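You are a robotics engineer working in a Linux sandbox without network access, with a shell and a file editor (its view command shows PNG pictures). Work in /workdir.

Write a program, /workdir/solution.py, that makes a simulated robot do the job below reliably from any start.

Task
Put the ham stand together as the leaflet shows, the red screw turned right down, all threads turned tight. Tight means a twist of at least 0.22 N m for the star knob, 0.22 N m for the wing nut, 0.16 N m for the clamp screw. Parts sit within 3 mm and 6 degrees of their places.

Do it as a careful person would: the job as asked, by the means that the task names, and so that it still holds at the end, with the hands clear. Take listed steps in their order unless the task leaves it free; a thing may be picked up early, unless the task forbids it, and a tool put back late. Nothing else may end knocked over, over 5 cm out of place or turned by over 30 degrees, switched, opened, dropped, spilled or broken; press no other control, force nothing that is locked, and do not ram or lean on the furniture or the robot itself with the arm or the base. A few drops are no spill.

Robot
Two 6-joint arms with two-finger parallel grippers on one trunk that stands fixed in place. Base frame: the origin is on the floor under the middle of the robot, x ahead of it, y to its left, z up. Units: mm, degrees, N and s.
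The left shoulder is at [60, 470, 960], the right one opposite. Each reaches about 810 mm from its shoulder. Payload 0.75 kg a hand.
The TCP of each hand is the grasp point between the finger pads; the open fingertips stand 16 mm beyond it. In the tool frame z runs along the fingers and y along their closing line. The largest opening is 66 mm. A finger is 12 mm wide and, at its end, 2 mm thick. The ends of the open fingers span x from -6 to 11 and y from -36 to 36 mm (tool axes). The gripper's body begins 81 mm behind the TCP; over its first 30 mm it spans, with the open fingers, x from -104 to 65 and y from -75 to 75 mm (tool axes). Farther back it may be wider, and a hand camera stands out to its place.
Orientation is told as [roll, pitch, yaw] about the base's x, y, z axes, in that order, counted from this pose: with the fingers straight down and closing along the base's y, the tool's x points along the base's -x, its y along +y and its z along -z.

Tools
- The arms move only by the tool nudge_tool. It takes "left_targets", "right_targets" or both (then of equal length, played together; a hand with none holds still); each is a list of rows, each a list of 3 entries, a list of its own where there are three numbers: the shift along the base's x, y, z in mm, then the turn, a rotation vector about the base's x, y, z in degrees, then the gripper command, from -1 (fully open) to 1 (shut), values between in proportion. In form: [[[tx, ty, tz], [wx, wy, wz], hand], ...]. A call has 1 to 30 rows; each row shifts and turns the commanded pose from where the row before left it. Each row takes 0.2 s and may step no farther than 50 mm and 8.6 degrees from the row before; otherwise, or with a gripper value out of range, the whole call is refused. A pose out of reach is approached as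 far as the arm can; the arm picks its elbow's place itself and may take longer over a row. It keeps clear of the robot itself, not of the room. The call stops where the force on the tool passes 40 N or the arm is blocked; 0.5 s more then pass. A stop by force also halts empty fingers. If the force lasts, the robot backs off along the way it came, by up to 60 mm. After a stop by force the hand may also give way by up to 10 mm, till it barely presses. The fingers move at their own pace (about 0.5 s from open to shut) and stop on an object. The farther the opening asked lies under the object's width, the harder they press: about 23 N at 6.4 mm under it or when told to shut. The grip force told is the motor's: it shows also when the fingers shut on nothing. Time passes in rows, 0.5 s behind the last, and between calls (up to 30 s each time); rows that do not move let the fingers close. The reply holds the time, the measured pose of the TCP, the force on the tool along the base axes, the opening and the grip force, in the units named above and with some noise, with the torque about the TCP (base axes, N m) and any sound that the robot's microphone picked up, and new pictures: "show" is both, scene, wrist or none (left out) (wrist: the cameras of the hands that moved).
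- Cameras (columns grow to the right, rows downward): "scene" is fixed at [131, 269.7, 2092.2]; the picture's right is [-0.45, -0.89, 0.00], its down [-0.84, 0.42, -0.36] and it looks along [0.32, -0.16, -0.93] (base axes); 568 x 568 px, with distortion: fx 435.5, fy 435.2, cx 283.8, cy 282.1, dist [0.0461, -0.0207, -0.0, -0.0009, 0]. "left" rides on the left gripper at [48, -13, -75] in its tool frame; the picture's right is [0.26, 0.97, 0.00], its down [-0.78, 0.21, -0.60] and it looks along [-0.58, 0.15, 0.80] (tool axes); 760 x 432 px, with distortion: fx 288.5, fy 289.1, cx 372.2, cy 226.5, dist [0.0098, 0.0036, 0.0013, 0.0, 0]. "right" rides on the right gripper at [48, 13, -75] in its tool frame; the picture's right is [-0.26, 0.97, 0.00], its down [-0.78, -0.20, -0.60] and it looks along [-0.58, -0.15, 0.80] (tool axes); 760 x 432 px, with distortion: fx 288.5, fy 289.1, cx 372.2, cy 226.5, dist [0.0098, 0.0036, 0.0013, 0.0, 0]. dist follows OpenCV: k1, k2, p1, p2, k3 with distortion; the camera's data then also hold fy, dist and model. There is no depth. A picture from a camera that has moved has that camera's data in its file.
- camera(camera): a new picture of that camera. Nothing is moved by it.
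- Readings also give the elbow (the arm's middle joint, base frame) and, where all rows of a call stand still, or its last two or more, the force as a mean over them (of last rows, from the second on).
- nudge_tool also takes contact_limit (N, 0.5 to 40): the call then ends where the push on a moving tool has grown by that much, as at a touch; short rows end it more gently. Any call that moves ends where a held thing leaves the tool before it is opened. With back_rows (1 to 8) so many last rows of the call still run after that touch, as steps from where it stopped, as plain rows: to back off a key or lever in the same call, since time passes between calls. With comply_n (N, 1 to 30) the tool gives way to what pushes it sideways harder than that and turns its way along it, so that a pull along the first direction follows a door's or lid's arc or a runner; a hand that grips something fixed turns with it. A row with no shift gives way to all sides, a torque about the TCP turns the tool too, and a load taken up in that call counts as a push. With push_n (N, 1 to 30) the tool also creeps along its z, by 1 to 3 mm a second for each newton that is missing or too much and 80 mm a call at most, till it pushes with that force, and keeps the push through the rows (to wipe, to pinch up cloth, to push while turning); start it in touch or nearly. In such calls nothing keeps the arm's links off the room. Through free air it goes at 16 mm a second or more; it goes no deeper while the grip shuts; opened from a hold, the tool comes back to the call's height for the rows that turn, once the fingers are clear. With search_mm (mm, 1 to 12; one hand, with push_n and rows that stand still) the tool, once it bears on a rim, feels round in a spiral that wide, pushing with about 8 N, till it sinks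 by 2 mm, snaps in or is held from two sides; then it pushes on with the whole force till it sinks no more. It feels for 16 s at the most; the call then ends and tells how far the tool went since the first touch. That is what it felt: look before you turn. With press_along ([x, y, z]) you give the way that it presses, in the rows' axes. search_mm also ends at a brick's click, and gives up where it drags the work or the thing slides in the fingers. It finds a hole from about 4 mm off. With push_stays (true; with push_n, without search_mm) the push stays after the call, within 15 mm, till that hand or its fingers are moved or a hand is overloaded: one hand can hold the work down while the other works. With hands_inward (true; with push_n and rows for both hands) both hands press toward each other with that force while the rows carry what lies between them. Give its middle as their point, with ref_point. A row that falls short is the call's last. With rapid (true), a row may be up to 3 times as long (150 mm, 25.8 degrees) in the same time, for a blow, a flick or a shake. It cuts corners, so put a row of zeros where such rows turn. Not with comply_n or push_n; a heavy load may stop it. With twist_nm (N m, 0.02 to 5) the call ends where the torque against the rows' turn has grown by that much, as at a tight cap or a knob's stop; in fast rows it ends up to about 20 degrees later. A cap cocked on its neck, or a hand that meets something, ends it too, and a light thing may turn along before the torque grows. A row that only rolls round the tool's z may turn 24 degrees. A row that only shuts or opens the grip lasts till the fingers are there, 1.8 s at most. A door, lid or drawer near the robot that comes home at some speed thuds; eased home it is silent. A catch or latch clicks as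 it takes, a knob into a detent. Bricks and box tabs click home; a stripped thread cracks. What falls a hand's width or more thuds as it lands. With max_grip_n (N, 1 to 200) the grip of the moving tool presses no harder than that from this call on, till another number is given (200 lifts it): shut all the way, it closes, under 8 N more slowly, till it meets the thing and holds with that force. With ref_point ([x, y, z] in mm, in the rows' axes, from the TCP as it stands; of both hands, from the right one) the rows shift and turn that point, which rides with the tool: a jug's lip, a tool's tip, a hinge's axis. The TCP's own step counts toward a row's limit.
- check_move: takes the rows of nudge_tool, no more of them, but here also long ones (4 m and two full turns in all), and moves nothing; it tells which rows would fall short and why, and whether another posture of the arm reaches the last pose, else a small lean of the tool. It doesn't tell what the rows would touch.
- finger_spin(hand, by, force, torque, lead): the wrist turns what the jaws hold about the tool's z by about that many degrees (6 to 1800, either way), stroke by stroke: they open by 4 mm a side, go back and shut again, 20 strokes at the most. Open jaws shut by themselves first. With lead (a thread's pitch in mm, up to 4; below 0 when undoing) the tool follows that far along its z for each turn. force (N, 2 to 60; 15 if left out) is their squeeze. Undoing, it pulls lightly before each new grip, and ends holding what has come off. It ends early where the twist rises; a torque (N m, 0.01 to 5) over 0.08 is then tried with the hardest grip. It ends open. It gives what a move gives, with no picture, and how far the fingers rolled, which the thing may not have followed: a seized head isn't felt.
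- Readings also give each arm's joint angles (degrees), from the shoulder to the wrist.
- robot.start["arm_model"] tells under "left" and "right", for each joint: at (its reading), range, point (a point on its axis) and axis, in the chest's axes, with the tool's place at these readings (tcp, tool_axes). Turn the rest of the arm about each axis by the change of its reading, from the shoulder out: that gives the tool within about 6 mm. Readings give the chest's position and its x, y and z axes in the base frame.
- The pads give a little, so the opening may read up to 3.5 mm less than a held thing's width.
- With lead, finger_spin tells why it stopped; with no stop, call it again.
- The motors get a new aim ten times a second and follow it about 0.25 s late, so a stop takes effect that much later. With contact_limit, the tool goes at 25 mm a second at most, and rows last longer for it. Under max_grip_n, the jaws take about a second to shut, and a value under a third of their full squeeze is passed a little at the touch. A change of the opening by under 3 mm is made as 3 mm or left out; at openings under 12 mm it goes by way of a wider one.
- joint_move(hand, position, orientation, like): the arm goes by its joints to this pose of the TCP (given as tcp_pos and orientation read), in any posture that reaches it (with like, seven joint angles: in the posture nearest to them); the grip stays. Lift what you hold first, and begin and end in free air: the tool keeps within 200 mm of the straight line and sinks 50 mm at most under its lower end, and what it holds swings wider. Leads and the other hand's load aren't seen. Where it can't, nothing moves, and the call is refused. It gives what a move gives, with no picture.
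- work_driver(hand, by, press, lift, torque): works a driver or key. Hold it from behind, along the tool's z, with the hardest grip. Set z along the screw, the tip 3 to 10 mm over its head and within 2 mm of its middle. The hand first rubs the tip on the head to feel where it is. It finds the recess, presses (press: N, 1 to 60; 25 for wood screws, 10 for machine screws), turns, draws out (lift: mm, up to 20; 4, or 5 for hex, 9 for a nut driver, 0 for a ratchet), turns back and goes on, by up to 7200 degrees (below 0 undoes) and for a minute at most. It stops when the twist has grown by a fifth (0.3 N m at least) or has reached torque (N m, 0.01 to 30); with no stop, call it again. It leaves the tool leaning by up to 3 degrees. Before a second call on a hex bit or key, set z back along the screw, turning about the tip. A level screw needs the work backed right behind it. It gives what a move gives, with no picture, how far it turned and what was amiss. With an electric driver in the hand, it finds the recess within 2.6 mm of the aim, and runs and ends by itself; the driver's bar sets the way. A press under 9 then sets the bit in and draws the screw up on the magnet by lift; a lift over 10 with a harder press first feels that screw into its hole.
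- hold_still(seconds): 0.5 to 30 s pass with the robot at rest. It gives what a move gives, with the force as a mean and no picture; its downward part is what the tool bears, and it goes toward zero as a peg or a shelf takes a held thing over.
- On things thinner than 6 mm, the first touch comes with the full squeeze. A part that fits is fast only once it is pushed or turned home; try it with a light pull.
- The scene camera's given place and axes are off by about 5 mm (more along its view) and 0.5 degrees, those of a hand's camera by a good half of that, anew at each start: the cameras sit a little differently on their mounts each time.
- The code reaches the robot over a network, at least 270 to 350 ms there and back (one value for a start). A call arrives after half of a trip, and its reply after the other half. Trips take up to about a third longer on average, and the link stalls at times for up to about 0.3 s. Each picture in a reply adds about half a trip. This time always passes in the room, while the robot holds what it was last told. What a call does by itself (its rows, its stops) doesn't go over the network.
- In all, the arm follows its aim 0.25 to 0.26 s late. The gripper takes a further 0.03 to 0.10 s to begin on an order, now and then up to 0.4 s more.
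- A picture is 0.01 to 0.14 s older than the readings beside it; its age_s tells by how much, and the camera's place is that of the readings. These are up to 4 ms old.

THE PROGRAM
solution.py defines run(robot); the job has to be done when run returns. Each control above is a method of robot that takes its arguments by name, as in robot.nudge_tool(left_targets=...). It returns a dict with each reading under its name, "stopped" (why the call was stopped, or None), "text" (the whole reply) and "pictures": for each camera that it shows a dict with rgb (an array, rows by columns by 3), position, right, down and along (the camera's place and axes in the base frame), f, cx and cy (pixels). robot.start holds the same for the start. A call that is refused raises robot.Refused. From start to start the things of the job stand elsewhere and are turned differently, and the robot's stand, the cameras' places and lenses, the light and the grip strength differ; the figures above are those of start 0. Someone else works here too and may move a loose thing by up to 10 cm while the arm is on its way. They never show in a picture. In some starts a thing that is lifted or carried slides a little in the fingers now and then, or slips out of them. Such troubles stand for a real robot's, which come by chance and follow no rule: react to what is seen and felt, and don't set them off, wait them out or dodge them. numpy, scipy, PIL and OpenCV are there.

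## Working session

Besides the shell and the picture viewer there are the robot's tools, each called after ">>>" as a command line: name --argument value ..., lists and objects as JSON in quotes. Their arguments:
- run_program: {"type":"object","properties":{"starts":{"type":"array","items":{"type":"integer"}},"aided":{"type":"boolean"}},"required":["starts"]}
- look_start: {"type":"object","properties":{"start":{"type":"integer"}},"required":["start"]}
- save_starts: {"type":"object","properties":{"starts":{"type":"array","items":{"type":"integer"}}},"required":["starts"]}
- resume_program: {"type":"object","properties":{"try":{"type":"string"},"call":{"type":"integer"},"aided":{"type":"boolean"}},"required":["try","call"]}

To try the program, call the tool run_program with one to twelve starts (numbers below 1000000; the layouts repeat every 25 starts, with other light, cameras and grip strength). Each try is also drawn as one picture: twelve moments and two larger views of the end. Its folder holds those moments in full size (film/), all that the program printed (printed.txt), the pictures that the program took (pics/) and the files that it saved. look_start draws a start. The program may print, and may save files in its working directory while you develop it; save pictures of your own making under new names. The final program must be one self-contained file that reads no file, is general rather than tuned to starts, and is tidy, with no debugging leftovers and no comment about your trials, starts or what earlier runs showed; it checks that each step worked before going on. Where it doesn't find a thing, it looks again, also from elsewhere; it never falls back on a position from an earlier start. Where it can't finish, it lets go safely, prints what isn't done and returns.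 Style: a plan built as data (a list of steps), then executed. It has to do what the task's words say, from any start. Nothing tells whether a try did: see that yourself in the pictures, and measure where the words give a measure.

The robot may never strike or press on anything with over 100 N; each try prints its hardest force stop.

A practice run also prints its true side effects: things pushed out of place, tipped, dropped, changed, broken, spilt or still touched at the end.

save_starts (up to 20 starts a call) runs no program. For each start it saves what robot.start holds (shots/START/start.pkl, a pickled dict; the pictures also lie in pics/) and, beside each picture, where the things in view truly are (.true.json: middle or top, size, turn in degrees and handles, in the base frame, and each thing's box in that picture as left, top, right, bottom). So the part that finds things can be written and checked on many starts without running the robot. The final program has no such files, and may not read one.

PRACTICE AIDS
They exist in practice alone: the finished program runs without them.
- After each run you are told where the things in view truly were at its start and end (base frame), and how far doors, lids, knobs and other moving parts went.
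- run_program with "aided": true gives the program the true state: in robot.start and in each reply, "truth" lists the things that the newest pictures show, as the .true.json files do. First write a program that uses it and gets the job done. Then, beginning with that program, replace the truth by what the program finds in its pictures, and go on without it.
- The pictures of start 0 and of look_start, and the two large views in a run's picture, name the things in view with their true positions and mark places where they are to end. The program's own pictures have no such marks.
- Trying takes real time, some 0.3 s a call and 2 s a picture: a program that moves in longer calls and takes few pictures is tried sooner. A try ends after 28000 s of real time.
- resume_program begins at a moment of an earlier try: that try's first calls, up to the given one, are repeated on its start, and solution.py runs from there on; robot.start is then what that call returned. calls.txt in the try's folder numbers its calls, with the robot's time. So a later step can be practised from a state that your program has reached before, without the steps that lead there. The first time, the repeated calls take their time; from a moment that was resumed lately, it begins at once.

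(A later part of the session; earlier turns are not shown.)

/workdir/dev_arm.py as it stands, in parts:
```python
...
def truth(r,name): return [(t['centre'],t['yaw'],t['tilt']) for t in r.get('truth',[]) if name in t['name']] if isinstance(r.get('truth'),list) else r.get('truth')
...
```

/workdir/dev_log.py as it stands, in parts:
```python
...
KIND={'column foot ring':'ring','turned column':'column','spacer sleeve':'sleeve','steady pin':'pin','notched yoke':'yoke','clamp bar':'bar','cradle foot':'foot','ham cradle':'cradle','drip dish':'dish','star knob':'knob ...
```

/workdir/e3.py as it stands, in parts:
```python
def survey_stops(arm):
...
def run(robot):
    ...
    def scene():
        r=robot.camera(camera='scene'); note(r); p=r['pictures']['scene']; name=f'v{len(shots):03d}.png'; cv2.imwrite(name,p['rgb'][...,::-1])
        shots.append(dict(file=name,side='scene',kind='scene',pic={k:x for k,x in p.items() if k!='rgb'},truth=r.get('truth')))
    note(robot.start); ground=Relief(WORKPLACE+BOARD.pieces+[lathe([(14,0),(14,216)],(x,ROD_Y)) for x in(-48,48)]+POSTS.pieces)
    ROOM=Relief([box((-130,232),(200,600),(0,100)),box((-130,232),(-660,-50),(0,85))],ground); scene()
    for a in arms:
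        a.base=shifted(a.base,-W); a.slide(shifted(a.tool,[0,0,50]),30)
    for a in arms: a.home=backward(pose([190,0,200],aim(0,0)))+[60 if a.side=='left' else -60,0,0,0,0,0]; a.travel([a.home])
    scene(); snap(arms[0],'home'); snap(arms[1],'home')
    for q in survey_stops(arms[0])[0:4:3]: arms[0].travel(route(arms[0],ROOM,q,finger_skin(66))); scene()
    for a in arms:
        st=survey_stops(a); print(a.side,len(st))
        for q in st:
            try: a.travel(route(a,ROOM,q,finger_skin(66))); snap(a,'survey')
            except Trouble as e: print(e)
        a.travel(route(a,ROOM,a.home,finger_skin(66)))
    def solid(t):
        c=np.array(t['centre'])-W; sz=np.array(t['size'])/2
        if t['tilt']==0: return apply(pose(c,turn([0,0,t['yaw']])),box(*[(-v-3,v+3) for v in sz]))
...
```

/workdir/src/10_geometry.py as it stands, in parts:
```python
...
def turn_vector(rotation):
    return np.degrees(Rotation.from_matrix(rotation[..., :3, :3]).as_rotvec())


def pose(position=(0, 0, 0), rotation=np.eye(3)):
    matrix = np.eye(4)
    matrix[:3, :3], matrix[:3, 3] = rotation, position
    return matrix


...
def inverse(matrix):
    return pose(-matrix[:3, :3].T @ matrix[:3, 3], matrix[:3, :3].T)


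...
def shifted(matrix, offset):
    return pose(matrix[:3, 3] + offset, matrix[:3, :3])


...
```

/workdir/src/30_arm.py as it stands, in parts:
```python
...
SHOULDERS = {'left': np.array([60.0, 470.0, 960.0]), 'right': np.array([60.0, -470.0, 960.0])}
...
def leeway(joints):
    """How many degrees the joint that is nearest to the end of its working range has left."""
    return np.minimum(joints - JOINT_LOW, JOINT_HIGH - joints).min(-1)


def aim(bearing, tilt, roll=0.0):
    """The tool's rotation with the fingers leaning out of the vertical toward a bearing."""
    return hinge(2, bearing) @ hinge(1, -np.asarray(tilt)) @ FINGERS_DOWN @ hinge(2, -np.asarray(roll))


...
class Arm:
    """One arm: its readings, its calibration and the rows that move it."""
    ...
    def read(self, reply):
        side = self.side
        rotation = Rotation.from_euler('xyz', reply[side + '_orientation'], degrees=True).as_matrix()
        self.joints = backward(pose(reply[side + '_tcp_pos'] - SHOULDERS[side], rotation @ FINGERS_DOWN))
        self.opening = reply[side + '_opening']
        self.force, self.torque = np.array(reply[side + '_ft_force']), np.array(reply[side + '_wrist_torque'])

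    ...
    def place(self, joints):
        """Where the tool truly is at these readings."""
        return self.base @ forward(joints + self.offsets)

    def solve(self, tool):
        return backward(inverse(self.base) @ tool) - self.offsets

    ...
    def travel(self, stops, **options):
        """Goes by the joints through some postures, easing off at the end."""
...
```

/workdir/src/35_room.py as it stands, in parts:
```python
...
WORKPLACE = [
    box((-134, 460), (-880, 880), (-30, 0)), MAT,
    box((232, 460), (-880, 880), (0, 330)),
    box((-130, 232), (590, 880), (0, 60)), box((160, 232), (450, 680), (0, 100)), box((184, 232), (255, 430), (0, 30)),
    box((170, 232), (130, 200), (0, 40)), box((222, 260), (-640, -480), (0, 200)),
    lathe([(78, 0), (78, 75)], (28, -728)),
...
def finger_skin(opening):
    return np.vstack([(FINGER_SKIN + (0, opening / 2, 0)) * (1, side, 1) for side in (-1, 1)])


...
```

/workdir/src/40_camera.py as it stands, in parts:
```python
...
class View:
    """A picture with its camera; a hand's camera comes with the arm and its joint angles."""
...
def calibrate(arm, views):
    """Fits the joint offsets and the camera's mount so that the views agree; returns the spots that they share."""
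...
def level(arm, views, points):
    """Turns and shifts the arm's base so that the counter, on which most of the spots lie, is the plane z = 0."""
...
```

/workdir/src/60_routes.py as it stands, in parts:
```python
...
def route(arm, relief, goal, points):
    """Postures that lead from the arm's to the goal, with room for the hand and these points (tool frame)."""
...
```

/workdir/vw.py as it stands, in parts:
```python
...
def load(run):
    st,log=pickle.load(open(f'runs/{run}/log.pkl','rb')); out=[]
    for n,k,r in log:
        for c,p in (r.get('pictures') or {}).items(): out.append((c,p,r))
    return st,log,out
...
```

```bash
cd /workdir; cat > dev.py <<'E'
import glob,sys
for f in sorted(glob.glob('/workdir/src/*.py'))+['/workdir/dev_log.py']: exec(compile(open(f).read(),f,'exec'))
class Fake:
    def __init__(s,start): s.start=start
def loadrun(run):
    D=pickle.load(open(f'/workdir/runs/{run}/data.pkl','rb')); arms={h:Arm(Fake(D['start']),h) for h in SHOULDERS}; V=[]
    for a in arms.values(): a.base=shifted(a.base,-D['W'])
    for s in D['shots']:
        p=dict(s['pic'],rgb=cv2.imread(f'/workdir/runs/{run}/'+s['file'])[...,::-1].copy())
        if s['side']=='scene': v=View(p); v.pose=shifted(v.pose,-D['W'])
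        else: a=arms[s['side']]; a.opening=s['opening']; v=View(p,a,s['joints'])
        v.shot=s; V.append(v)
    return D,arms,V
def sheet(ims,cols,k=1,name='view/a.png'):
    ims=[cv2.resize(i,None,fx=k,fy=k,interpolation=cv2.INTER_AREA if k<1 else cv2.INTER_CUBIC) for i in ims]
    while len(ims)%cols: ims.append(np.zeros_like(ims[0]))
    cv2.imwrite('/workdir/'+name,np.vstack([np.hstack(ims[i:i+cols]) for i in range(0,len(ims),cols)])[...,::-1])
E
rm view/*.png; cat > t.py <<'E'
from dev import *
for run in ['010_start26','010_start38']:
    D,arms,V=loadrun(run)
    for h,a in arms.items():
      for kinds in (['survey'],['survey','close']):
        a.base=pose(SHOULDERS[h]-D['W'])
        S=[v for v in V if v.arm is a and v.shot['kind'] in kinds]; t=time.time(); X=calibrate(a,S); level(a,S,X)
        e=np.array([np.r_[(a.place(v.joints)@a.mount-v.pose)[:3,3],turn_vector(a.place(v.joints)@a.mount@inverse(v.pose))] for v in S])
        print(h,len(S),len(X),round(time.time()-t,1),a.offsets,(a.mount-a.given_mount)[:3,3],turn_vector(inverse(a.given_mount)@a.mount),'base',a.base[:3,3]+D['W']-SHOULDERS[h],turn_vector(a.base),e.std(0))
S=[v for v in V if v.shot['kind']=='survey']
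sheet([v.rgb for v in S],4,.5)
E
python t.py
```

```text
left 12 886 2.3 [-0.   -0.07 -0.53  0.25  0.97  1.81] [ 0.93 -1.38  1.28] [0.23 0.08 0.09] base [ 0.2   0.05 -2.51] [-0.05  0.2   0.  ] [0.08 0.1  0.09 0.02 0.02 0.02]
left 25 1949 7.9 [-0.   -0.04 -0.55  0.24  0.96  1.82] [ 1.03 -1.46  1.61] [0.22 0.07 0.09] base [ 0.28  0.04 -1.43] [-0.04  0.27  0.  ] [0.09 0.14 0.1  0.01 0.02 0.02]
right 12 1106 2.1 [ 0.   -0.41 -0.23  2.96 -0.24  1.46] [-1.83  0.22  1.36] [ 0.09 -0.09 -0.06] base [ 0.54 -0.29 -0.78] [0.28 0.53 0.  ] [0.11 0.12 0.12 0.02 0.02 0.02]
right 25 1586 14.7 [ 0.   -0.42 -0.22  2.96 -0.26  1.46] [-1.67  0.26  1.52] [ 0.1  -0.09 -0.06] base [ 0.54 -0.28 -0.38] [0.27 0.53 0.  ] [0.1  0.11 0.12 0.02 0.02 0.02]
left 12 781 3.0 [ 0.   -0.2  -0.51 -1.55  0.92 -0.24] [-3.89 -0.37  4.04] [-0.17 -0.11 -0.06] base [ 0.35  0.13 -2.22] [-0.13  0.35  0.  ] [0.11 0.06 0.13 0.02 0.02 0.01]
left 24 1568 8.4 [ 0.   -0.33 -0.4  -1.54  0.93 -0.21] [-4.08 -0.45  4.09] [-0.18 -0.11 -0.06] base [ 0.37  0.13 -2.92] [-0.13  0.38  0.  ] [0.12 0.1  0.12 0.01 0.02 0.02]
right 12 1001 2.3 [ 0.    0.52  0.18  1.51  0.09 -4.39] [ 5.15 -0.7  -2.92] [-0.12 -0.17 -0.14] base [-0.43 -0.1   2.14] [ 0.09 -0.38  0.  ] [0.12 0.1  0.12 0.02 0.02 0.01]
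right 21 1765 9.5 [-0.    0.41  0.26  1.5   0.11 -4.42] [ 5.   -0.73 -3.  ] [-0.09 -0.17 -0.14] base [-0.46 -0.14  1.11] [ 0.12 -0.42  0.  ] [0.13 0.1  0.13 0.02 0.02 0.02]
```

View /workdir/view/a.png

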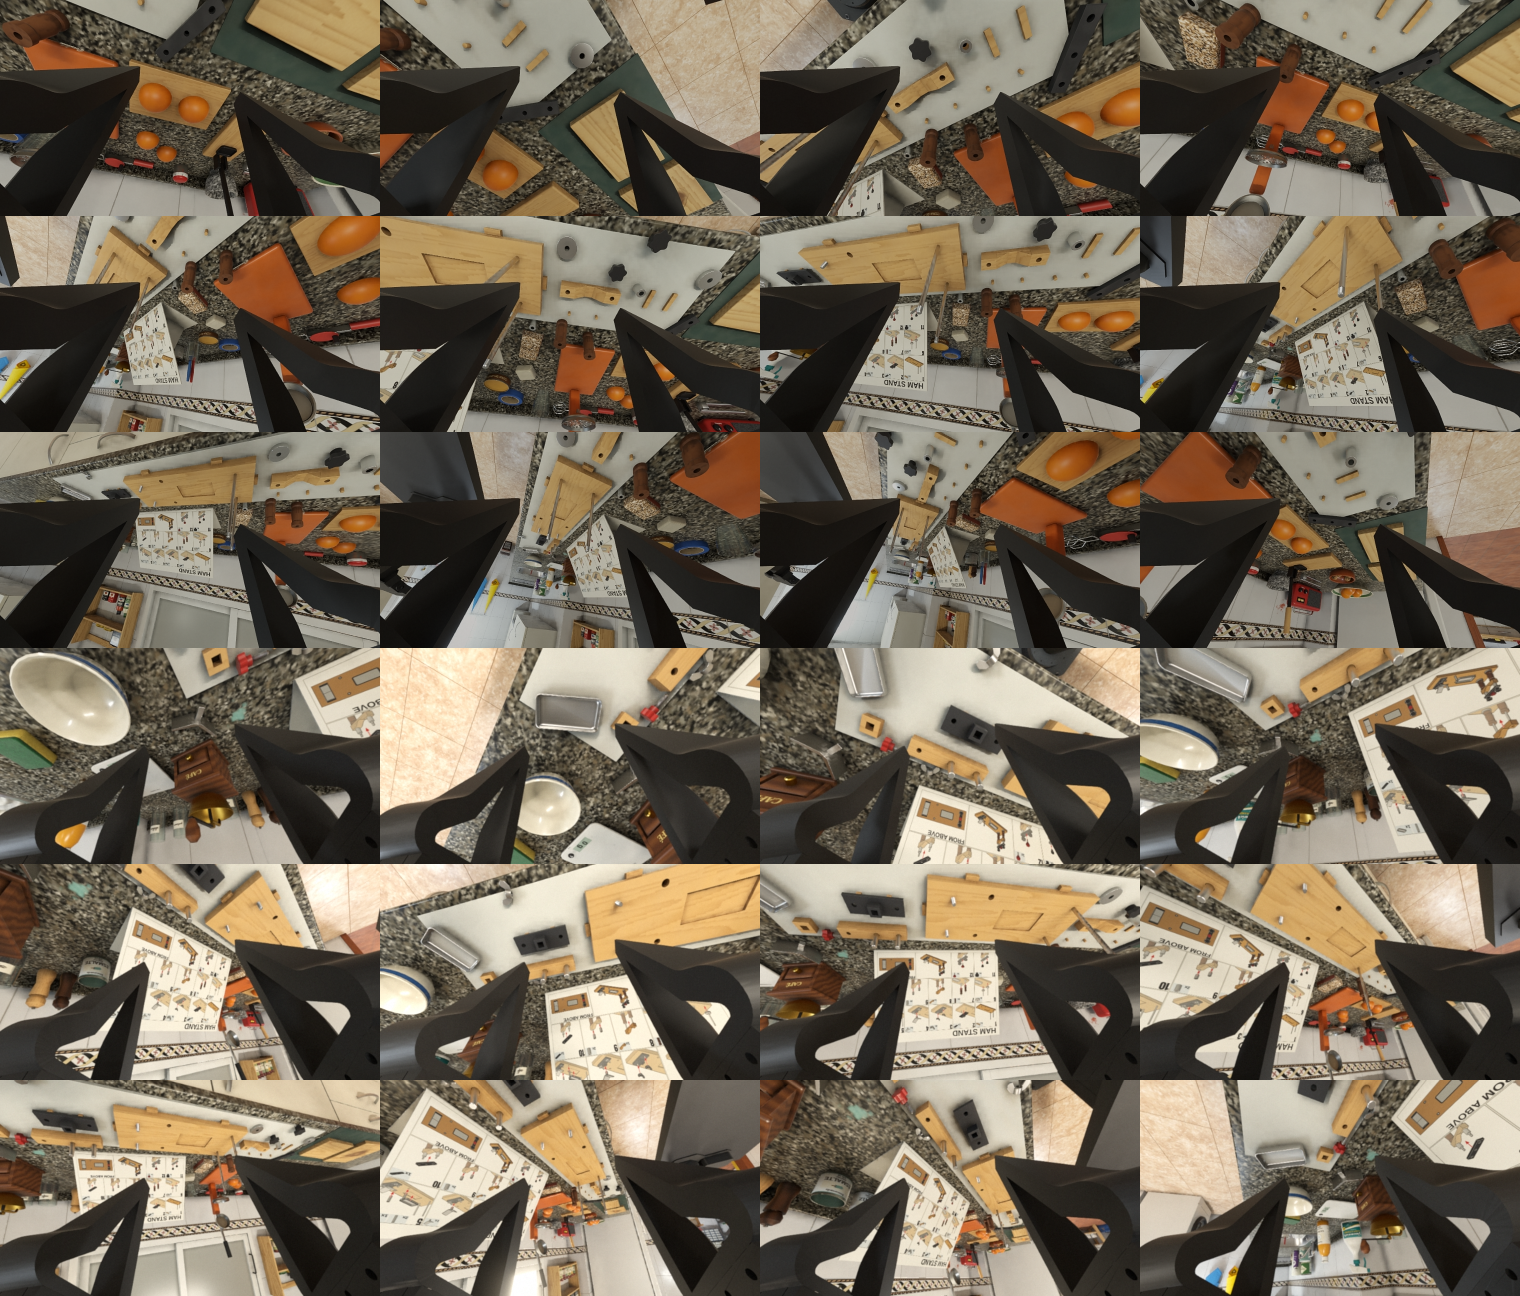

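```bash
cd /workdir
python - <<'E'
s=open('e3.py').read()
s=s.replace("    for q in survey_stops(arms[0])[0:4:3]: arms[0].travel(route(arms[0],ROOM,q,finger_skin(66))); scene()\n","""    for x,y,b in [(0,430,0),(0,300,0),(60,400,90),(-50,350,60),(100,330,-30),(50,500,-90),(-60,480,-60),(0,230,-60)]:
        a=arms[0]; q=a.solve(pose([(x+W[0]-131)*.66+131-W[0],(y+W[1]-270)*.66+270-W[1],260],aim(b,10)))
        if leeway(q)>0 and len({k[0] for k in things})<12: a.travel(route(a,ROOM,q,finger_skin(66))); scene()
""")
open('e3.py','w').write(s)
E
python build.py 'src/*.py' dev_log.py e3.py
```

```text
['src/00_head.py', 'src/10_geometry.py', 'src/20_shapes.py', 'src/30_arm.py', 'src/35_room.py', 'src/40_camera.py', 'src/60_routes.py', 'dev_log.py', 'e3.py']
```

>>> run_program --starts '[25,27,28,29,30,31,32,33,34,35,36,37]' --aided true

```text
start 25: the program ran to its end; ended at 223 s after 124 calls; force stops 0; side effects: none; picture: runs/011_start25/film.png
truly, at the start (base frame, mm): column foot ring middle [497.0, 578.0, 905.0], turned 91.0 degrees; turned column middle [617.0, 285.0, 948.0], turned 126.0 degrees; spacer sleeve middle [484.0, 469.0, 923.0], turned -99.0 degrees; steady pin middle [593.0, -270.0, 946.0], turned -90.0 degrees; column foot ring middle [434.0, 319.0, 913.0], turned -81.0 degrees; turned column middle [674.0, 504.0, 940.0], turned -53.0 degrees; spacer sleeve middle [675.0, 368.0, 915.0], turned 122.0 degrees; steady pin middle [593.0, -325.0, 946.0], turned -90.0 degrees; notched yoke middle [526.0, 305.0, 922.0], turned -90.0 degrees; clamp bar middle [526.0, 470.0, 921.0], turned -90.0 degrees; cradle foot middle [521.0, -310.0, 929.0], turned -90.0 degrees; ham cradle middle [453.0, -494.0, 936.0], turned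 56.0 degrees; drip dish middle [707.0, -523.0, 909.0], turned 92.0 degrees; star knob middle [609.0, 547.0, 921.0], turned 161.0 degrees; wing nut middle [408.0, -355.0, 908.0], turned 51.0 degrees; star knob middle [436.0, 429.0, 921.0], turned -96.0 degrees
truly, at the end (base frame, mm): column foot ring middle [497.0, 578.0, 905.0], turned 91.0 degrees; turned column middle [617.0, 285.0, 948.0], turned 126.0 degrees; spacer sleeve middle [484.0, 469.0, 923.0], turned -99.0 degrees; steady pin middle [593.0, -270.0, 946.0], turned -90.0 degrees; column foot ring middle [434.0, 319.0, 913.0], turned -81.0 degrees; turned column middle [674.0, 504.0, 940.0], turned -53.0 degrees; spacer sleeve middle [675.0, 368.0, 915.0], turned 122.0 degrees; steady pin middle [593.0, -325.0, 946.0], turned -90.0 degrees; notched yoke middle [526.0, 305.0, 922.0], turned -90.0 degrees; clamp bar middle [526.0, 470.0, 921.0], turned -90.0 degrees; cradle foot middle [521.0, -310.0, 929.0], turned -90.0 degrees; ham cradle middle [453.0, -494.0, 936.0], turned 56.0 degrees; drip dish middle [707.0, -523.0, 909.0], turned 92.0 degrees; star knob middle [609.0, 547.0, 921.0], turned 161.0 degrees; wing nut middle [408.0, -355.0, 908.0], turned 51.0 degrees; star knob middle [436.0, 429.0, 921.0], turned -96.0 degrees
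left 12
right 12
0 [523.   3. 900.] 18 set()
cpu 3.986047316

start 27: the program ran to its end; ended at 205 s after 112 calls; force stops 0; side effects: none; picture: runs/011_start27/film.png
truly, at the start (base frame, mm): column foot ring middle [553.0, 543.0, 905.0], turned 64.0 degrees; turned column middle [555.0, 370.0, 940.0], turned 35.0 degrees; spacer sleeve middle [581.0, 477.0, 915.0], turned 100.0 degrees; steady pin middle [493.0, -170.0, 946.0], turned -90.0 degrees; column foot ring middle [359.0, 499.0, 913.0], turned 69.0 degrees; turned column middle [315.0, 588.0, 948.0], turned 48.0 degrees; spacer sleeve middle [471.0, 508.0, 923.0], turned 127.0 degrees; steady pin middle [493.0, -225.0, 946.0], turned -90.0 degrees; notched yoke middle [426.0, 405.0, 922.0], turned -90.0 degrees; clamp bar middle [435.0, 657.0, 911.0], turned 0.0 degrees; cradle foot middle [421.0, -210.0, 929.0], turned -90.0 degrees; ham cradle middle [646.0, -334.0, 928.0], turned -86.0 degrees; drip dish middle [358.0, -440.0, 917.0], turned 160.0 degrees; star knob middle [486.0, 342.0, 921.0], turned 139.0 degrees; wing nut middle [300.0, -93.0, 907.0], turned -97.0 degrees; star knob middle [550.0, 610.0, 913.0], turned -129.0 degrees
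truly, at the end (base frame, mm): column foot ring middle [553.0, 543.0, 905.0], turned 64.0 degrees; turned column middle [555.0, 370.0, 940.0], turned 35.0 degrees; spacer sleeve middle [581.0, 477.0, 915.0], turned 100.0 degrees; steady pin middle [493.0, -170.0, 946.0], turned -90.0 degrees; column foot ring middle [359.0, 499.0, 913.0], turned 69.0 degrees; turned column middle [315.0, 588.0, 948.0], turned 48.0 degrees; spacer sleeve middle [471.0, 508.0, 923.0], turned 127.0 degrees; steady pin middle [493.0, -225.0, 946.0], turned -90.0 degrees; notched yoke middle [426.0, 405.0, 922.0], turned -90.0 degrees; clamp bar middle [435.0, 657.0, 911.0], turned 0.0 degrees; cradle foot middle [421.0, -210.0, 929.0], turned -90.0 degrees; ham cradle middle [646.0, -334.0, 928.0], turned -86.0 degrees; drip dish middle [358.0, -440.0, 917.0], turned 160.0 degrees; star knob middle [486.0, 342.0, 921.0], turned 139.0 degrees; star knob middle [550.0, 610.0, 913.0], turned -129.0 degrees; wing nut middle [441.0, -304.0, 916.0], turned -112.0 degrees
left 12
right 12
2 [423. 103. 900.] 18 set()
cpu 3.873690191

start 28: the program ran to its end; ended at 208 s after 116 calls; force stops 0; side effects: none; picture: runs/011_start28/film.png
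truly, at the start (base frame, mm): column foot ring middle [360.0, 420.0, 912.0], turned -126.0 degrees; turned column middle [417.0, 394.0, 948.0], turned 93.0 degrees; spacer sleeve middle [350.0, 517.0, 915.0], turned -76.0 degrees; steady pin middle [543.0, -220.0, 946.0], turned -90.0 degrees; column foot ring middle [618.0, 316.0, 905.0], turned -95.0 degrees; turned column middle [638.0, 436.0, 925.0], turned -49.0 degrees; spacer sleeve middle [523.0, 349.0, 923.0], turned 102.0 degrees; steady pin middle [543.0, -275.0, 946.0], turned -90.0 degrees; notched yoke middle [476.0, 355.0, 922.0], turned -90.0 degrees; clamp bar middle [469.0, 612.0, 912.0], turned 163.0 degrees; cradle foot middle [471.0, -260.0, 929.0], turned -90.0 degrees; ham cradle middle [729.0, -359.0, 928.0], turned -121.0 degrees; drip dish middle [474.0, -474.0, 917.0], turned 92.0 degrees; star knob middle [557.0, 506.0, 921.0], turned 122.0 degrees; wing nut middle [356.0, -98.0, 908.0], turned 35.0 degrees; star knob middle [405.0, 343.0, 921.0], turned -52.0 degrees
truly, at the end (base frame, mm): column foot ring middle [360.0, 420.0, 912.0], turned -126.0 degrees; turned column middle [417.0, 394.0, 948.0], turned 93.0 degrees; spacer sleeve middle [350.0, 517.0, 915.0], turned -76.0 degrees; steady pin middle [543.0, -220.0, 946.0], turned -90.0 degrees; column foot ring middle [618.0, 316.0, 905.0], turned -95.0 degrees; turned column middle [638.0, 436.0, 925.0], turned -49.0 degrees; spacer sleeve middle [523.0, 349.0, 923.0], turned 102.0 degrees; steady pin middle [543.0, -275.0, 946.0], turned -90.0 degrees; notched yoke middle [476.0, 355.0, 922.0], turned -90.0 degrees; clamp bar middle [469.0, 612.0, 912.0], turned 163.0 degrees; cradle foot middle [471.0, -260.0, 929.0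], turned -90.0 degrees; ham cradle middle [729.0, -359.0, 928.0], turned -121.0 degrees; drip dish middle [474.0, -474.0, 917.0], turned 92.0 degrees; star knob middle [557.0, 506.0, 921.0], turned 122.0 degrees; wing nut middle [356.0, -98.0, 908.0], turned 35.0 degrees; star knob middle [405.0, 343.0, 921.0], turned -52.0 degrees
truly, parts that move: coffee mill crank turns from 0 (shut) to 360 (open) degrees: -0 at the start, -0 to -0 on the way, -0 at the end; top linen drawer slides from 0 (shut) to 400 (open) mm: 0 at the start, 0 to 0 on the way, 0 at the end
left 12
right 12
3 [473.  53. 900.] 25 {'small drawer front', 'coffee mill crank', 'bowl', 'white work board', 'top linen drawer', 'cork sanding block', 'orange half'}
cpu 3.694509649

start 29: the program ran to its end; ended at 208 s after 114 calls; force stops 0; side effects: none; picture: runs/011_start29/film.png
truly, at the start (base frame, mm): column foot ring middle [462.0, 519.0, 909.0], turned 88.0 degrees; turned column middle [480.0, 447.0, 948.0], turned 6.0 degrees; spacer sleeve middle [527.0, 325.0, 923.0], turned -112.0 degrees; steady pin middle [493.0, -320.0, 946.0], turned -90.0 degrees; column foot ring middle [364.0, 250.0, 913.0], turned 52.0 degrees; turned column middle [529.0, 125.0, 948.0], turned 100.0 degrees; spacer sleeve middle [603.0, 183.0, 915.0], turned 96.0 degrees; steady pin middle [493.0, -375.0, 946.0], turned -90.0 degrees; notched yoke middle [426.0, 255.0, 922.0], turned -90.0 degrees; clamp bar middle [550.0, 490.0, 908.0], turned -76.0 degrees; cradle foot middle [421.0, -360.0, 929.0], turned -90.0 degrees; ham cradle middle [571.0, -601.0, 928.0], turned 51.0 degrees; drip dish middle [387.0, -486.0, 917.0], turned -15.0 degrees; star knob middle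 [429.0, 372.0, 921.0], turned -77.0 degrees; wing nut middle [299.0, -340.0, 907.0], turned -105.0 degrees; star knob middle [324.0, 558.0, 916.0], turned 175.0 degrees
truly, at the end (base frame, mm): column foot ring middle [462.0, 519.0, 909.0], turned 88.0 degrees; turned column middle [480.0, 447.0, 948.0], turned 6.0 degrees; spacer sleeve middle [527.0, 325.0, 923.0], turned -112.0 degrees; steady pin middle [493.0, -320.0, 946.0], turned -90.0 degrees; column foot ring middle [364.0, 250.0, 913.0], turned 52.0 degrees; turned column middle [529.0, 125.0, 948.0], turned 100.0 degrees; spacer sleeve middle [603.0, 183.0, 915.0], turned 96.0 degrees; steady pin middle [493.0, -375.0, 946.0], turned -90.0 degrees; notched yoke middle [426.0, 255.0, 922.0], turned -90.0 degrees; clamp bar middle [550.0, 490.0, 908.0], turned -76.0 degrees; cradle foot middle [421.0, -360.0, 929.0], turned -90.0 degrees; ham cradle middle [571.0, -601.0, 928.0], turned 51.0 degrees; drip dish middle [387.0, -486.0, 917.0], turned -15.0 degrees; star knob middle [429.0, 372.0, 921.0], turned -77.0 degrees; wing nut middle [299.0, -340.0, 907.0], turned -105.0 degrees; star knob middle [324.0, 558.0, 916.0], turned 175.0 degrees
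   ! 3 None ['right hand out of reach, approached as far as the arm can']
left 12
right 12
4 [423. -47. 900.] 18 set()
cpu 3.630786275

start 30: the program ran to its end; ended at 239 s after 128 calls; force stops 0; side effects: none; picture: runs/011_start30/film.png
truly, at the start (base frame, mm): column foot ring middle [351.0, 652.0, 912.0], turned -135.0 degrees; turned column middle [319.0, 263.0, 948.0], turned 1.0 degrees; spacer sleeve middle [299.0, 536.0, 915.0], turned -83.0 degrees; steady pin middle [493.0, -170.0, 946.0], turned -90.0 degrees; column foot ring middle [351.0, 365.0, 913.0], turned 32.0 degrees; turned column middle [495.0, 648.0, 948.0], turned -109.0 degrees; spacer sleeve middle [555.0, 584.0, 915.0], turned 54.0 degrees; steady pin middle [493.0, -225.0, 946.0], turned -90.0 degrees; notched yoke middle [426.0, 405.0, 922.0], turned -90.0 degrees; clamp bar middle [396.0, 567.0, 919.0], turned -58.0 degrees; cradle foot middle [421.0, -210.0, 929.0], turned -90.0 degrees; ham cradle middle [500.0, -484.0, 919.0], turned 36.0 degrees; drip dish middle [368.0, -348.0, 917.0], turned 74.0 degrees; star knob middle [566.0, 480.0, 913.0], turned 17.0 degrees; wing nut middle [527.0, -343.0, 916.0], turned -152.0 degrees; star knob middle [497.0, 486.0, 921.0], turned -88.0 degrees
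truly, at the end (base frame, mm): column foot ring middle [351.0, 652.0, 912.0], turned -135.0 degrees; turned column middle [319.0, 263.0, 948.0], turned 1.0 degrees; spacer sleeve middle [299.0, 536.0, 915.0], turned -83.0 degrees; steady pin middle [493.0, -170.0, 946.0], turned -90.0 degrees; column foot ring middle [351.0, 365.0, 913.0], turned 32.0 degrees; turned column middle [495.0, 648.0, 948.0], turned -109.0 degrees; spacer sleeve middle [555.0, 584.0, 915.0], turned 54.0 degrees; steady pin middle [493.0, -225.0, 946.0], turned -90.0 degrees; notched yoke middle [426.0, 405.0, 922.0], turned -90.0 degrees; clamp bar middle [396.0, 567.0, 919.0], turned -58.0 degrees; cradle foot middle [421.0, -210.0, 929.0], turned -90.0 degrees; ham cradle middle [500.0, -484.0, 919.0], turned 36.0 degrees; drip dish middle [368.0, -348.0, 917.0], turned 74.0 degrees; star knob middle [566.0, 480.0, 913.0], turned 17.0 degrees; wing nut middle [527.0, -343.0, 916.0], turned -152.0 degrees; star knob middle [497.0, 486.0, 921.0], turned -88.0 degrees
truly, parts that move: coffee mill crank turns from 0 (shut) to 360 (open) degrees: -0 at the start, -0 to -0 on the way, -0 at the end; top linen drawer slides from 0 (shut) to 400 (open) mm: 0 at the start, 0 to 0 on the way, 0 at the end
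left 12
right 12
5 [423. 103. 900.] 18 set()
cpu 4.287011083

start 31: the program ran to its end; ended at 243 s after 129 calls; force stops 0; side effects: none; picture: runs/011_start31/film.png
truly, at the start (base frame, mm): column foot ring middle [341.0, 352.0, 913.0], turned 135.0 degrees; turned column middle [580.0, 574.0, 922.0], turned -94.0 degrees; spacer sleeve middle [583.0, 498.0, 915.0], turned 169.0 degrees; steady pin middle [493.0, -170.0, 946.0], turned -90.0 degrees; column foot ring middle [345.0, 565.0, 913.0], turned 169.0 degrees; turned column middle [559.0, 378.0, 940.0], turned 144.0 degrees; spacer sleeve middle [328.0, 628.0, 923.0], turned 86.0 degrees; steady pin middle [493.0, -225.0, 946.0], turned -90.0 degrees; notched yoke middle [436.0, 454.0, 922.0], turned 34.0 degrees; clamp bar middle [402.0, 642.0, 916.0], turned 101.0 degrees; cradle foot middle [421.0, -210.0, 929.0], turned -90.0 degrees; ham cradle middle [549.0, -442.0, 928.0], turned 149.0 degrees; drip dish middle [355.0, -419.0, 917.0], turned 79.0 degrees; star knob middle [473.0, 616.0, 921.0], turned 68.0 degrees; wing nut middle [305.0, -213.0, 908.0], turned 23.0 degrees; star knob middle [337.0, 493.0, 921.0], turned 61.0 degrees
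truly, at the end (base frame, mm): column foot ring middle [341.0, 352.0, 913.0], turned 135.0 degrees; turned column middle [580.0, 574.0, 922.0], turned -94.0 degrees; spacer sleeve middle [583.0, 498.0, 915.0], turned 169.0 degrees; steady pin middle [493.0, -170.0, 946.0], turned -90.0 degrees; column foot ring middle [345.0, 565.0, 913.0], turned 169.0 degrees; turned column middle [559.0, 378.0, 940.0], turned 144.0 degrees; spacer sleeve middle [328.0, 628.0, 923.0], turned 86.0 degrees; steady pin middle [493.0, -225.0, 946.0], turned -90.0 degrees; notched yoke middle [436.0, 454.0, 922.0], turned 34.0 degrees; clamp bar middle [402.0, 642.0, 916.0], turned 101.0 degrees; cradle foot middle [421.0, -210.0, 929.0], turned -90.0 degrees; ham cradle middle [549.0, -442.0, 928.0], turned 149.0 degrees; drip dish middle [355.0, -419.0, 917.0], turned 79.0 degrees; star knob middle [473.0, 616.0, 921.0], turned 68.0 degrees; wing nut middle [305.0, -213.0, 908.0], turned 23.0 degrees; star knob middle [337.0, 493.0, 921.0], turned 61.0 degrees
left 12
right 12
6 [423. 103. 900.] 18 set()
cpu 4.087750425

start 32: the program ran to its end; ended at 207 s after 116 calls; force stops 0; side effects: none; picture: runs/011_start32/film.png
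truly, at the start (base frame, mm): column foot ring middle [508.0, 320.0, 913.0], turned -90.0 degrees; turned column middle [678.0, 287.0, 948.0], turned -167.0 degrees; spacer sleeve middle [530.0, 412.0, 923.0], turned 50.0 degrees; steady pin middle [643.0, -220.0, 946.0], turned -90.0 degrees; column foot ring middle [456.0, 411.0, 911.0], turned -170.0 degrees; turned column middle [707.0, 472.0, 940.0], turned -118.0 degrees; spacer sleeve middle [700.0, 414.0, 908.0], turned -83.0 degrees; steady pin middle [643.0, -275.0, 946.0], turned -90.0 degrees; notched yoke middle [576.0, 355.0, 922.0], turned -90.0 degrees; clamp bar middle [505.0, 617.0, 911.0], turned -14.0 degrees; cradle foot middle [571.0, -260.0, 929.0], turned -90.0 degrees; ham cradle middle [641.0, -434.0, 936.0], turned -90.0 degrees; drip dish middle [508.0, -453.0, 917.0], turned 38.0 degrees; star knob middle [508.0, 460.0, 921.0], turned -90.0 degrees; wing nut middle [510.0, -271.0, 916.0], turned 22.0 degrees; star knob middle [542.0, 518.0, 921.0], turned 139.0 degrees
truly, at the end (base frame, mm): column foot ring middle [508.0, 320.0, 913.0], turned -90.0 degrees; turned column middle [678.0, 287.0, 948.0], turned -167.0 degrees; spacer sleeve middle [530.0, 412.0, 923.0], turned 50.0 degrees; steady pin middle [643.0, -220.0, 946.0], turned -90.0 degrees; column foot ring middle [456.0, 411.0, 911.0], turned -170.0 degrees; turned column middle [707.0, 472.0, 940.0], turned -118.0 degrees; spacer sleeve middle [700.0, 414.0, 908.0], turned -83.0 degrees; steady pin middle [643.0, -275.0, 946.0], turned -90.0 degrees; notched yoke middle [576.0, 355.0, 922.0], turned -90.0 degrees; clamp bar middle [505.0, 617.0, 911.0], turned -14.0 degrees; cradle foot middle [571.0, -260.0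, 929.0], turned -90.0 degrees; ham cradle middle [641.0, -434.0, 936.0], turned -90.0 degrees; drip dish middle [508.0, -453.0, 917.0], turned 38.0 degrees; star knob middle [508.0, 460.0, 921.0], turned -90.0 degrees; wing nut middle [510.0, -271.0, 916.0], turned 22.0 degrees; star knob middle [542.0, 518.0, 921.0], turned 139.0 degrees
left 11
right 11
7 [573.  53. 900.] 18 set()
cpu 3.682318315

start 33: the program ran to its end; ended at 230 s after 122 calls; force stops 0; side effects: none; picture: runs/011_start33/film.png
truly, at the start (base frame, mm): column foot ring middle [408.0, 270.0, 913.0], turned -90.0 degrees; turned column middle [626.0, 359.0, 940.0], turned -56.0 degrees; spacer sleeve middle [631.0, 283.0, 915.0], turned 132.0 degrees; steady pin middle [543.0, -270.0, 946.0], turned -90.0 degrees; column foot ring middle [607.0, 489.0, 905.0], turned 104.0 degrees; turned column middle [666.0, 99.0, 940.0], turned 91.0 degrees; spacer sleeve middle [430.0, 497.0, 923.0], turned -103.0 degrees; steady pin middle [543.0, -325.0, 946.0], turned -90.0 degrees; notched yoke middle [476.0, 305.0, 922.0], turned -90.0 degrees; clamp bar middle [476.0, 470.0, 921.0], turned -90.0 degrees; cradle foot middle [471.0, -310.0, 929.0], turned -90.0 degrees; ham cradle middle [516.0, -501.0, 936.0], turned 116.0 degrees; drip dish middle [376.0, -433.0, 917.0], turned 85.0 degrees; star knob middle [548.0, 539.0, 921.0], turned 131.0 degrees; wing nut middle [356.0, -332.0, 908.0], turned 145.0 degrees; star knob middle [486.0, 579.0, 913.0], turned -62.0 degrees
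truly, at the end (base frame, mm): column foot ring middle [408.0, 270.0, 913.0], turned -90.0 degrees; turned column middle [626.0, 359.0, 940.0], turned -56.0 degrees; spacer sleeve middle [631.0, 283.0, 915.0], turned 132.0 degrees; steady pin middle [543.0, -270.0, 946.0], turned -90.0 degrees; column foot ring middle [607.0, 489.0, 905.0], turned 104.0 degrees; turned column middle [666.0, 99.0, 940.0], turned 91.0 degrees; spacer sleeve middle [430.0, 497.0, 923.0], turned -103.0 degrees; steady pin middle [543.0, -325.0, 946.0], turned -90.0 degrees; notched yoke middle [476.0, 305.0, 922.0], turned -90.0 degrees; clamp bar middle [476.0, 470.0, 921.0], turned -90.0 degrees; cradle foot middle [471.0, -310.0, 929.0], turned -90.0 degrees; ham cradle middle [516.0, -501.0, 936.0], turned 116.0 degrees; drip dish middle [376.0, -433.0, 917.0], turned 85.0 degrees; star knob middle [548.0, 539.0, 921.0], turned 131.0 degrees; wing nut middle [356.0, -332.0, 908.0], turned 145.0 degrees; star knob middle [486.0, 579.0, 913.0], turned -62.0 degrees
   ! 3 None ['right hand out of reach, approached as far as the arm can']
left 12
right 12
8 [473.   3. 900.] 17 set()
cpu 3.796613227

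start 34: the program ran to its end; ended at 240 s after 124 calls; force stops 0; side effects: none; picture: runs/011_start34/film.png
truly, at the start (base frame, mm): column foot ring middle [571.0, 381.0, 905.0], turned 148.0 degrees; turned column middle [552.0, 544.0, 940.0], turned -42.0 degrees; spacer sleeve middle [501.0, 516.0, 923.0], turned -50.0 degrees; steady pin middle [493.0, -270.0, 946.0], turned -90.0 degrees; column foot ring middle [326.0, 238.0, 913.0], turned -110.0 degrees; turned column middle [480.0, 303.0, 948.0], turned 147.0 degrees; spacer sleeve middle [296.0, 541.0, 915.0], turned 131.0 degrees; steady pin middle [493.0, -325.0, 946.0], turned -90.0 degrees; notched yoke middle [426.0, 305.0, 922.0], turned -90.0 degrees; clamp bar middle [503.0, 426.0, 914.0], turned 125.0 degrees; cradle foot middle [421.0, -310.0, 929.0], turned -90.0 degrees; ham cradle middle [560.0, -555.0, 928.0], turned -180.0 degrees; drip dish middle [352.0, -488.0, 917.0], turned 44.0 degrees; star knob middle [367.0, 340.0, 921.0], turned 45.0 degrees; wing nut middle [360.0, -224.0, 916.0], turned -171.0 degrees; star knob middle [331.0, 471.0, 921.0], turned -117.0 degrees
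truly, at the end (base frame, mm): column foot ring middle [571.0, 381.0, 905.0], turned 148.0 degrees; turned column middle [552.0, 544.0, 940.0], turned -42.0 degrees; spacer sleeve middle [501.0, 516.0, 923.0], turned -50.0 degrees; steady pin middle [493.0, -270.0, 946.0], turned -90.0 degrees; column foot ring middle [326.0, 238.0, 913.0], turned -110.0 degrees; turned column middle [480.0, 303.0, 948.0], turned 147.0 degrees; spacer sleeve middle [296.0, 541.0, 915.0], turned 131.0 degrees; steady pin middle [493.0, -325.0, 946.0], turned -90.0 degrees; notched yoke middle [426.0, 305.0, 922.0], turned -90.0 degrees; clamp bar middle [503.0, 426.0, 914.0], turned 125.0 degrees; cradle foot middle [421.0, -310.0, 929.0], turned -90.0 degrees; ham cradle middle [560.0, -555.0, 928.0], turned -180.0 degrees; drip dish middle [352.0, -488.0, 917.0], turned 44.0 degrees; star knob middle [367.0, 340.0, 921.0], turned 45.0 degrees; wing nut middle [360.0, -224.0, 916.0], turned -171.0 degrees; star knob middle [331.0, 471.0, 921.0], turned -117.0 degrees
   ! 3 None ['right hand out of reach, approached as far as the arm can']
left 12
right 12
9 [423.   3. 900.] 17 set()
cpu 4.154973588

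start 35: the program ran to its end; ended at 219 s after 118 calls; force stops 0; side effects: none; picture: runs/011_start35/film.png
truly, at the start (base frame, mm): column foot ring middle [374.0, 413.0, 913.0], turned -17.0 degrees; turned column middle [613.0, 390.0, 940.0], turned -137.0 degrees; spacer sleeve middle [563.0, 430.0, 923.0], turned -114.0 degrees; steady pin middle [543.0, -170.0, 946.0], turned -90.0 degrees; column foot ring middle [618.0, 555.0, 905.0], turned 129.0 degrees; turned column middle [495.0, 620.0, 948.0], turned -30.0 degrees; spacer sleeve middle [574.0, 323.0, 923.0], turned 112.0 degrees; steady pin middle [543.0, -225.0, 946.0], turned -90.0 degrees; notched yoke middle [476.0, 405.0, 922.0], turned -90.0 degrees; clamp bar middle [350.0, 531.0, 910.0], turned -90.0 degrees; cradle foot middle [471.0, -210.0, 929.0], turned -90.0 degrees; ham cradle middle [641.0, -398.0, 928.0], turned -76.0 degrees; drip dish middle [436.0, -438.0, 917.0], turned -58.0 degrees; star knob middle [409.0, 613.0, 921.0], turned 142.0 degrees; wing nut middle [352.0, -219.0, 908.0], turned -93.0 degrees; star knob middle [576.0, 625.0, 921.0], turned -130.0 degrees
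truly, at the end (base frame, mm): column foot ring middle [374.0, 413.0, 913.0], turned -17.0 degrees; turned column middle [613.0, 390.0, 940.0], turned -137.0 degrees; spacer sleeve middle [563.0, 430.0, 923.0], turned -114.0 degrees; steady pin middle [543.0, -170.0, 946.0], turned -90.0 degrees; column foot ring middle [618.0, 555.0, 905.0], turned 129.0 degrees; turned column middle [495.0, 620.0, 948.0], turned -30.0 degrees; spacer sleeve middle [574.0, 323.0, 923.0], turned 112.0 degrees; steady pin middle [543.0, -225.0, 946.0], turned -90.0 degrees; notched yoke middle [476.0, 405.0, 922.0], turned -90.0 degrees; clamp bar middle [350.0, 531.0, 910.0], turned -90.0 degrees; cradle foot middle [471.0, -210.0, 929.0], turned -90.0 degrees; ham cradle middle [641.0, -398.0, 928.0], turned -76.0 degrees; drip dish middle [436.0, -438.0, 917.0], turned -58.0 degrees; star knob middle [409.0, 613.0, 921.0], turned 142.0 degrees; wing nut middle [352.0, -219.0, 908.0], turned -93.0 degrees; star knob middle [576.0, 625.0, 921.0], turned -130.0 degrees
left 12
right 12
10 [473. 103. 900.] 18 set()
cpu 3.689117604

start 36: the program ran to its end; ended at 230 s after 122 calls; force stops 0; side effects: none; picture: runs/011_start36/film.png
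truly, at the start (base frame, mm): column foot ring middle [344.0, 375.0, 913.0], turned 9.0 degrees; turned column middle [505.0, 193.0, 940.0], turned 162.0 degrees; spacer sleeve middle [294.0, 649.0, 923.0], turned -104.0 degrees; steady pin middle [443.0, -170.0, 946.0], turned -90.0 degrees; column foot ring middle [275.0, 489.0, 913.0], turned -164.0 degrees; turned column middle [524.0, 316.0, 914.0], turned -55.0 degrees; spacer sleeve middle [264.0, 330.0, 923.0], turned 27.0 degrees; steady pin middle [443.0, -225.0, 946.0], turned -90.0 degrees; notched yoke middle [504.0, 432.0, 917.0], turned 85.0 degrees; clamp bar middle [512.0, 591.0, 906.0], turned -102.0 degrees; cradle foot middle [363.0, -145.0, 922.0], turned 6.0 degrees; ham cradle middle [391.0, -336.0, 936.0], turned -43.0 degrees; drip dish middle [341.0, -449.0, 917.0], turned -178.0 degrees; star knob middle [424.0, 358.0, 921.0], turned -156.0 degrees; wing nut middle [255.0, -141.0, 908.0], turned 167.0 degrees; star knob middle [427.0, 639.0, 921.0], turned -67.0 degrees
truly, at the end (base frame, mm): column foot ring middle [344.0, 375.0, 913.0], turned 9.0 degrees; turned column middle [505.0, 193.0, 940.0], turned 162.0 degrees; spacer sleeve middle [294.0, 649.0, 923.0], turned -104.0 degrees; steady pin middle [443.0, -170.0, 946.0], turned -90.0 degrees; column foot ring middle [275.0, 489.0, 913.0], turned -164.0 degrees; turned column middle [524.0, 316.0, 914.0], turned -55.0 degrees; spacer sleeve middle [264.0, 330.0, 923.0], turned 27.0 degrees; steady pin middle [443.0, -225.0, 946.0], turned -90.0 degrees; notched yoke middle [504.0, 432.0, 917.0], turned 85.0 degrees; clamp bar middle [512.0, 591.0, 906.0], turned -102.0 degrees; cradle foot middle [363.0, -145.0, 922.0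], turned 6.0 degrees; ham cradle middle [391.0, -336.0, 936.0], turned -43.0 degrees; drip dish middle [341.0, -449.0, 917.0], turned -178.0 degrees; star knob middle [424.0, 358.0, 921.0], turned -156.0 degrees; wing nut middle [255.0, -141.0, 908.0], turned 167.0 degrees; star knob middle [407.0, 616.0, 921.0], turned -67.0 degrees
left 12
right 12
11 [373. 103. 900.] 16 set()
cpu 3.81237304

start 37: the program ran to its end; ended at 242 s after 129 calls; force stops 0; side effects: none; picture: runs/011_start37/film.png
truly, at the start (base frame, mm): column foot ring middle [417.0, 244.0, 913.0], turned -142.0 degrees; turned column middle [627.0, 389.0, 923.0], turned -122.0 degrees; spacer sleeve middle [417.0, 462.0, 923.0], turned -11.0 degrees; steady pin middle [543.0, -270.0, 946.0], turned -90.0 degrees; column foot ring middle [399.0, 572.0, 905.0], turned 65.0 degrees; turned column middle [475.0, 413.0, 948.0], turned -98.0 degrees; spacer sleeve middle [571.0, 434.0, 923.0], turned -10.0 degrees; steady pin middle [543.0, -325.0, 946.0], turned -90.0 degrees; notched yoke middle [570.0, 239.0, 922.0], turned -5.0 degrees; clamp bar middle [570.0, 548.0, 914.0], turned -143.0 degrees; cradle foot middle [471.0, -310.0, 929.0], turned -90.0 degrees; ham cradle middle [537.0, -446.0, 936.0], turned 9.0 degrees; drip dish middle [433.0, -475.0, 917.0], turned -90.0 degrees; star knob middle [368.0, 359.0, 921.0], turned -116.0 degrees; wing nut middle [356.0, -342.0, 908.0], turned 76.0 degrees; star knob middle [639.0, 313.0, 913.0], turned 100.0 degrees
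truly, at the end (base frame, mm): column foot ring middle [417.0, 244.0, 913.0], turned -142.0 degrees; turned column middle [627.0, 389.0, 923.0], turned -122.0 degrees; spacer sleeve middle [417.0, 462.0, 923.0], turned -11.0 degrees; steady pin middle [543.0, -270.0, 946.0], turned -90.0 degrees; column foot ring middle [399.0, 572.0, 905.0], turned 65.0 degrees; turned column middle [475.0, 413.0, 948.0], turned -98.0 degrees; spacer sleeve middle [571.0, 434.0, 923.0], turned -10.0 degrees; steady pin middle [543.0, -325.0, 946.0], turned -90.0 degrees; notched yoke middle [570.0, 239.0, 922.0], turned -5.0 degrees; clamp bar middle [570.0, 548.0, 914.0], turned -143.0 degrees; cradle foot middle [471.0, -310.0, 929.0], turned -90.0 degrees; ham cradle middle [537.0, -446.0, 936.0], turned 9.0 degrees; drip dish middle [433.0, -475.0, 917.0], turned -90.0 degrees; star knob middle [368.0, 359.0, 921.0], turned -116.0 degrees; wing nut middle [356.0, -342.0, 908.0], turned 76.0 degrees; star knob middle [639.0, 313.0, 913.0], turned 100.0 degrees
truly, parts that move: coffee mill crank turns from 0 (shut) to 360 (open) degrees: -0 at the start, -0 to -0 on the way, -0 at the end; top linen drawer slides from 0 (shut) to 400 (open) mm: 0 at the start, 0 to 0 on the way, 0 at the end
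   ! 3 None ['right hand out of reach, approached as far as the arm can']
left 12
right 12
12 [473.   3. 900.] 21 {'ham stand base', 'orange half', 'bowl'}
cpu 4.159301706
```

```bash
cd /workdir
python - <<'E'
import pickle,glob,numpy as np
seen={}
from dev import KIND
for f in glob.glob('/workdir/runs/01*/data.pkl'):
    D=pickle.load(open(f,'rb'))
    for t in D['things']:
        if t['name'] not in KIND or t['name'] in('clamp screw','wing nut'): seen.setdefault(t['name'],[]).append((np.round(t['centre']-D['W']).tolist(),t['size'],t['yaw'],t['tilt'],t['foot_top_z']))
for n,l in seen.items():
    print(n,l[:2] if n not in('clamp screw','wing nut') else (l[0][1],[(int(a[0][2]),a[3],int(a[4][1]-a[4][0])) for a in l]))
E
```

```text
Traceback (most recent call last):
  File "<stdin>", line 7, in <module>
KeyError: 'size'
```

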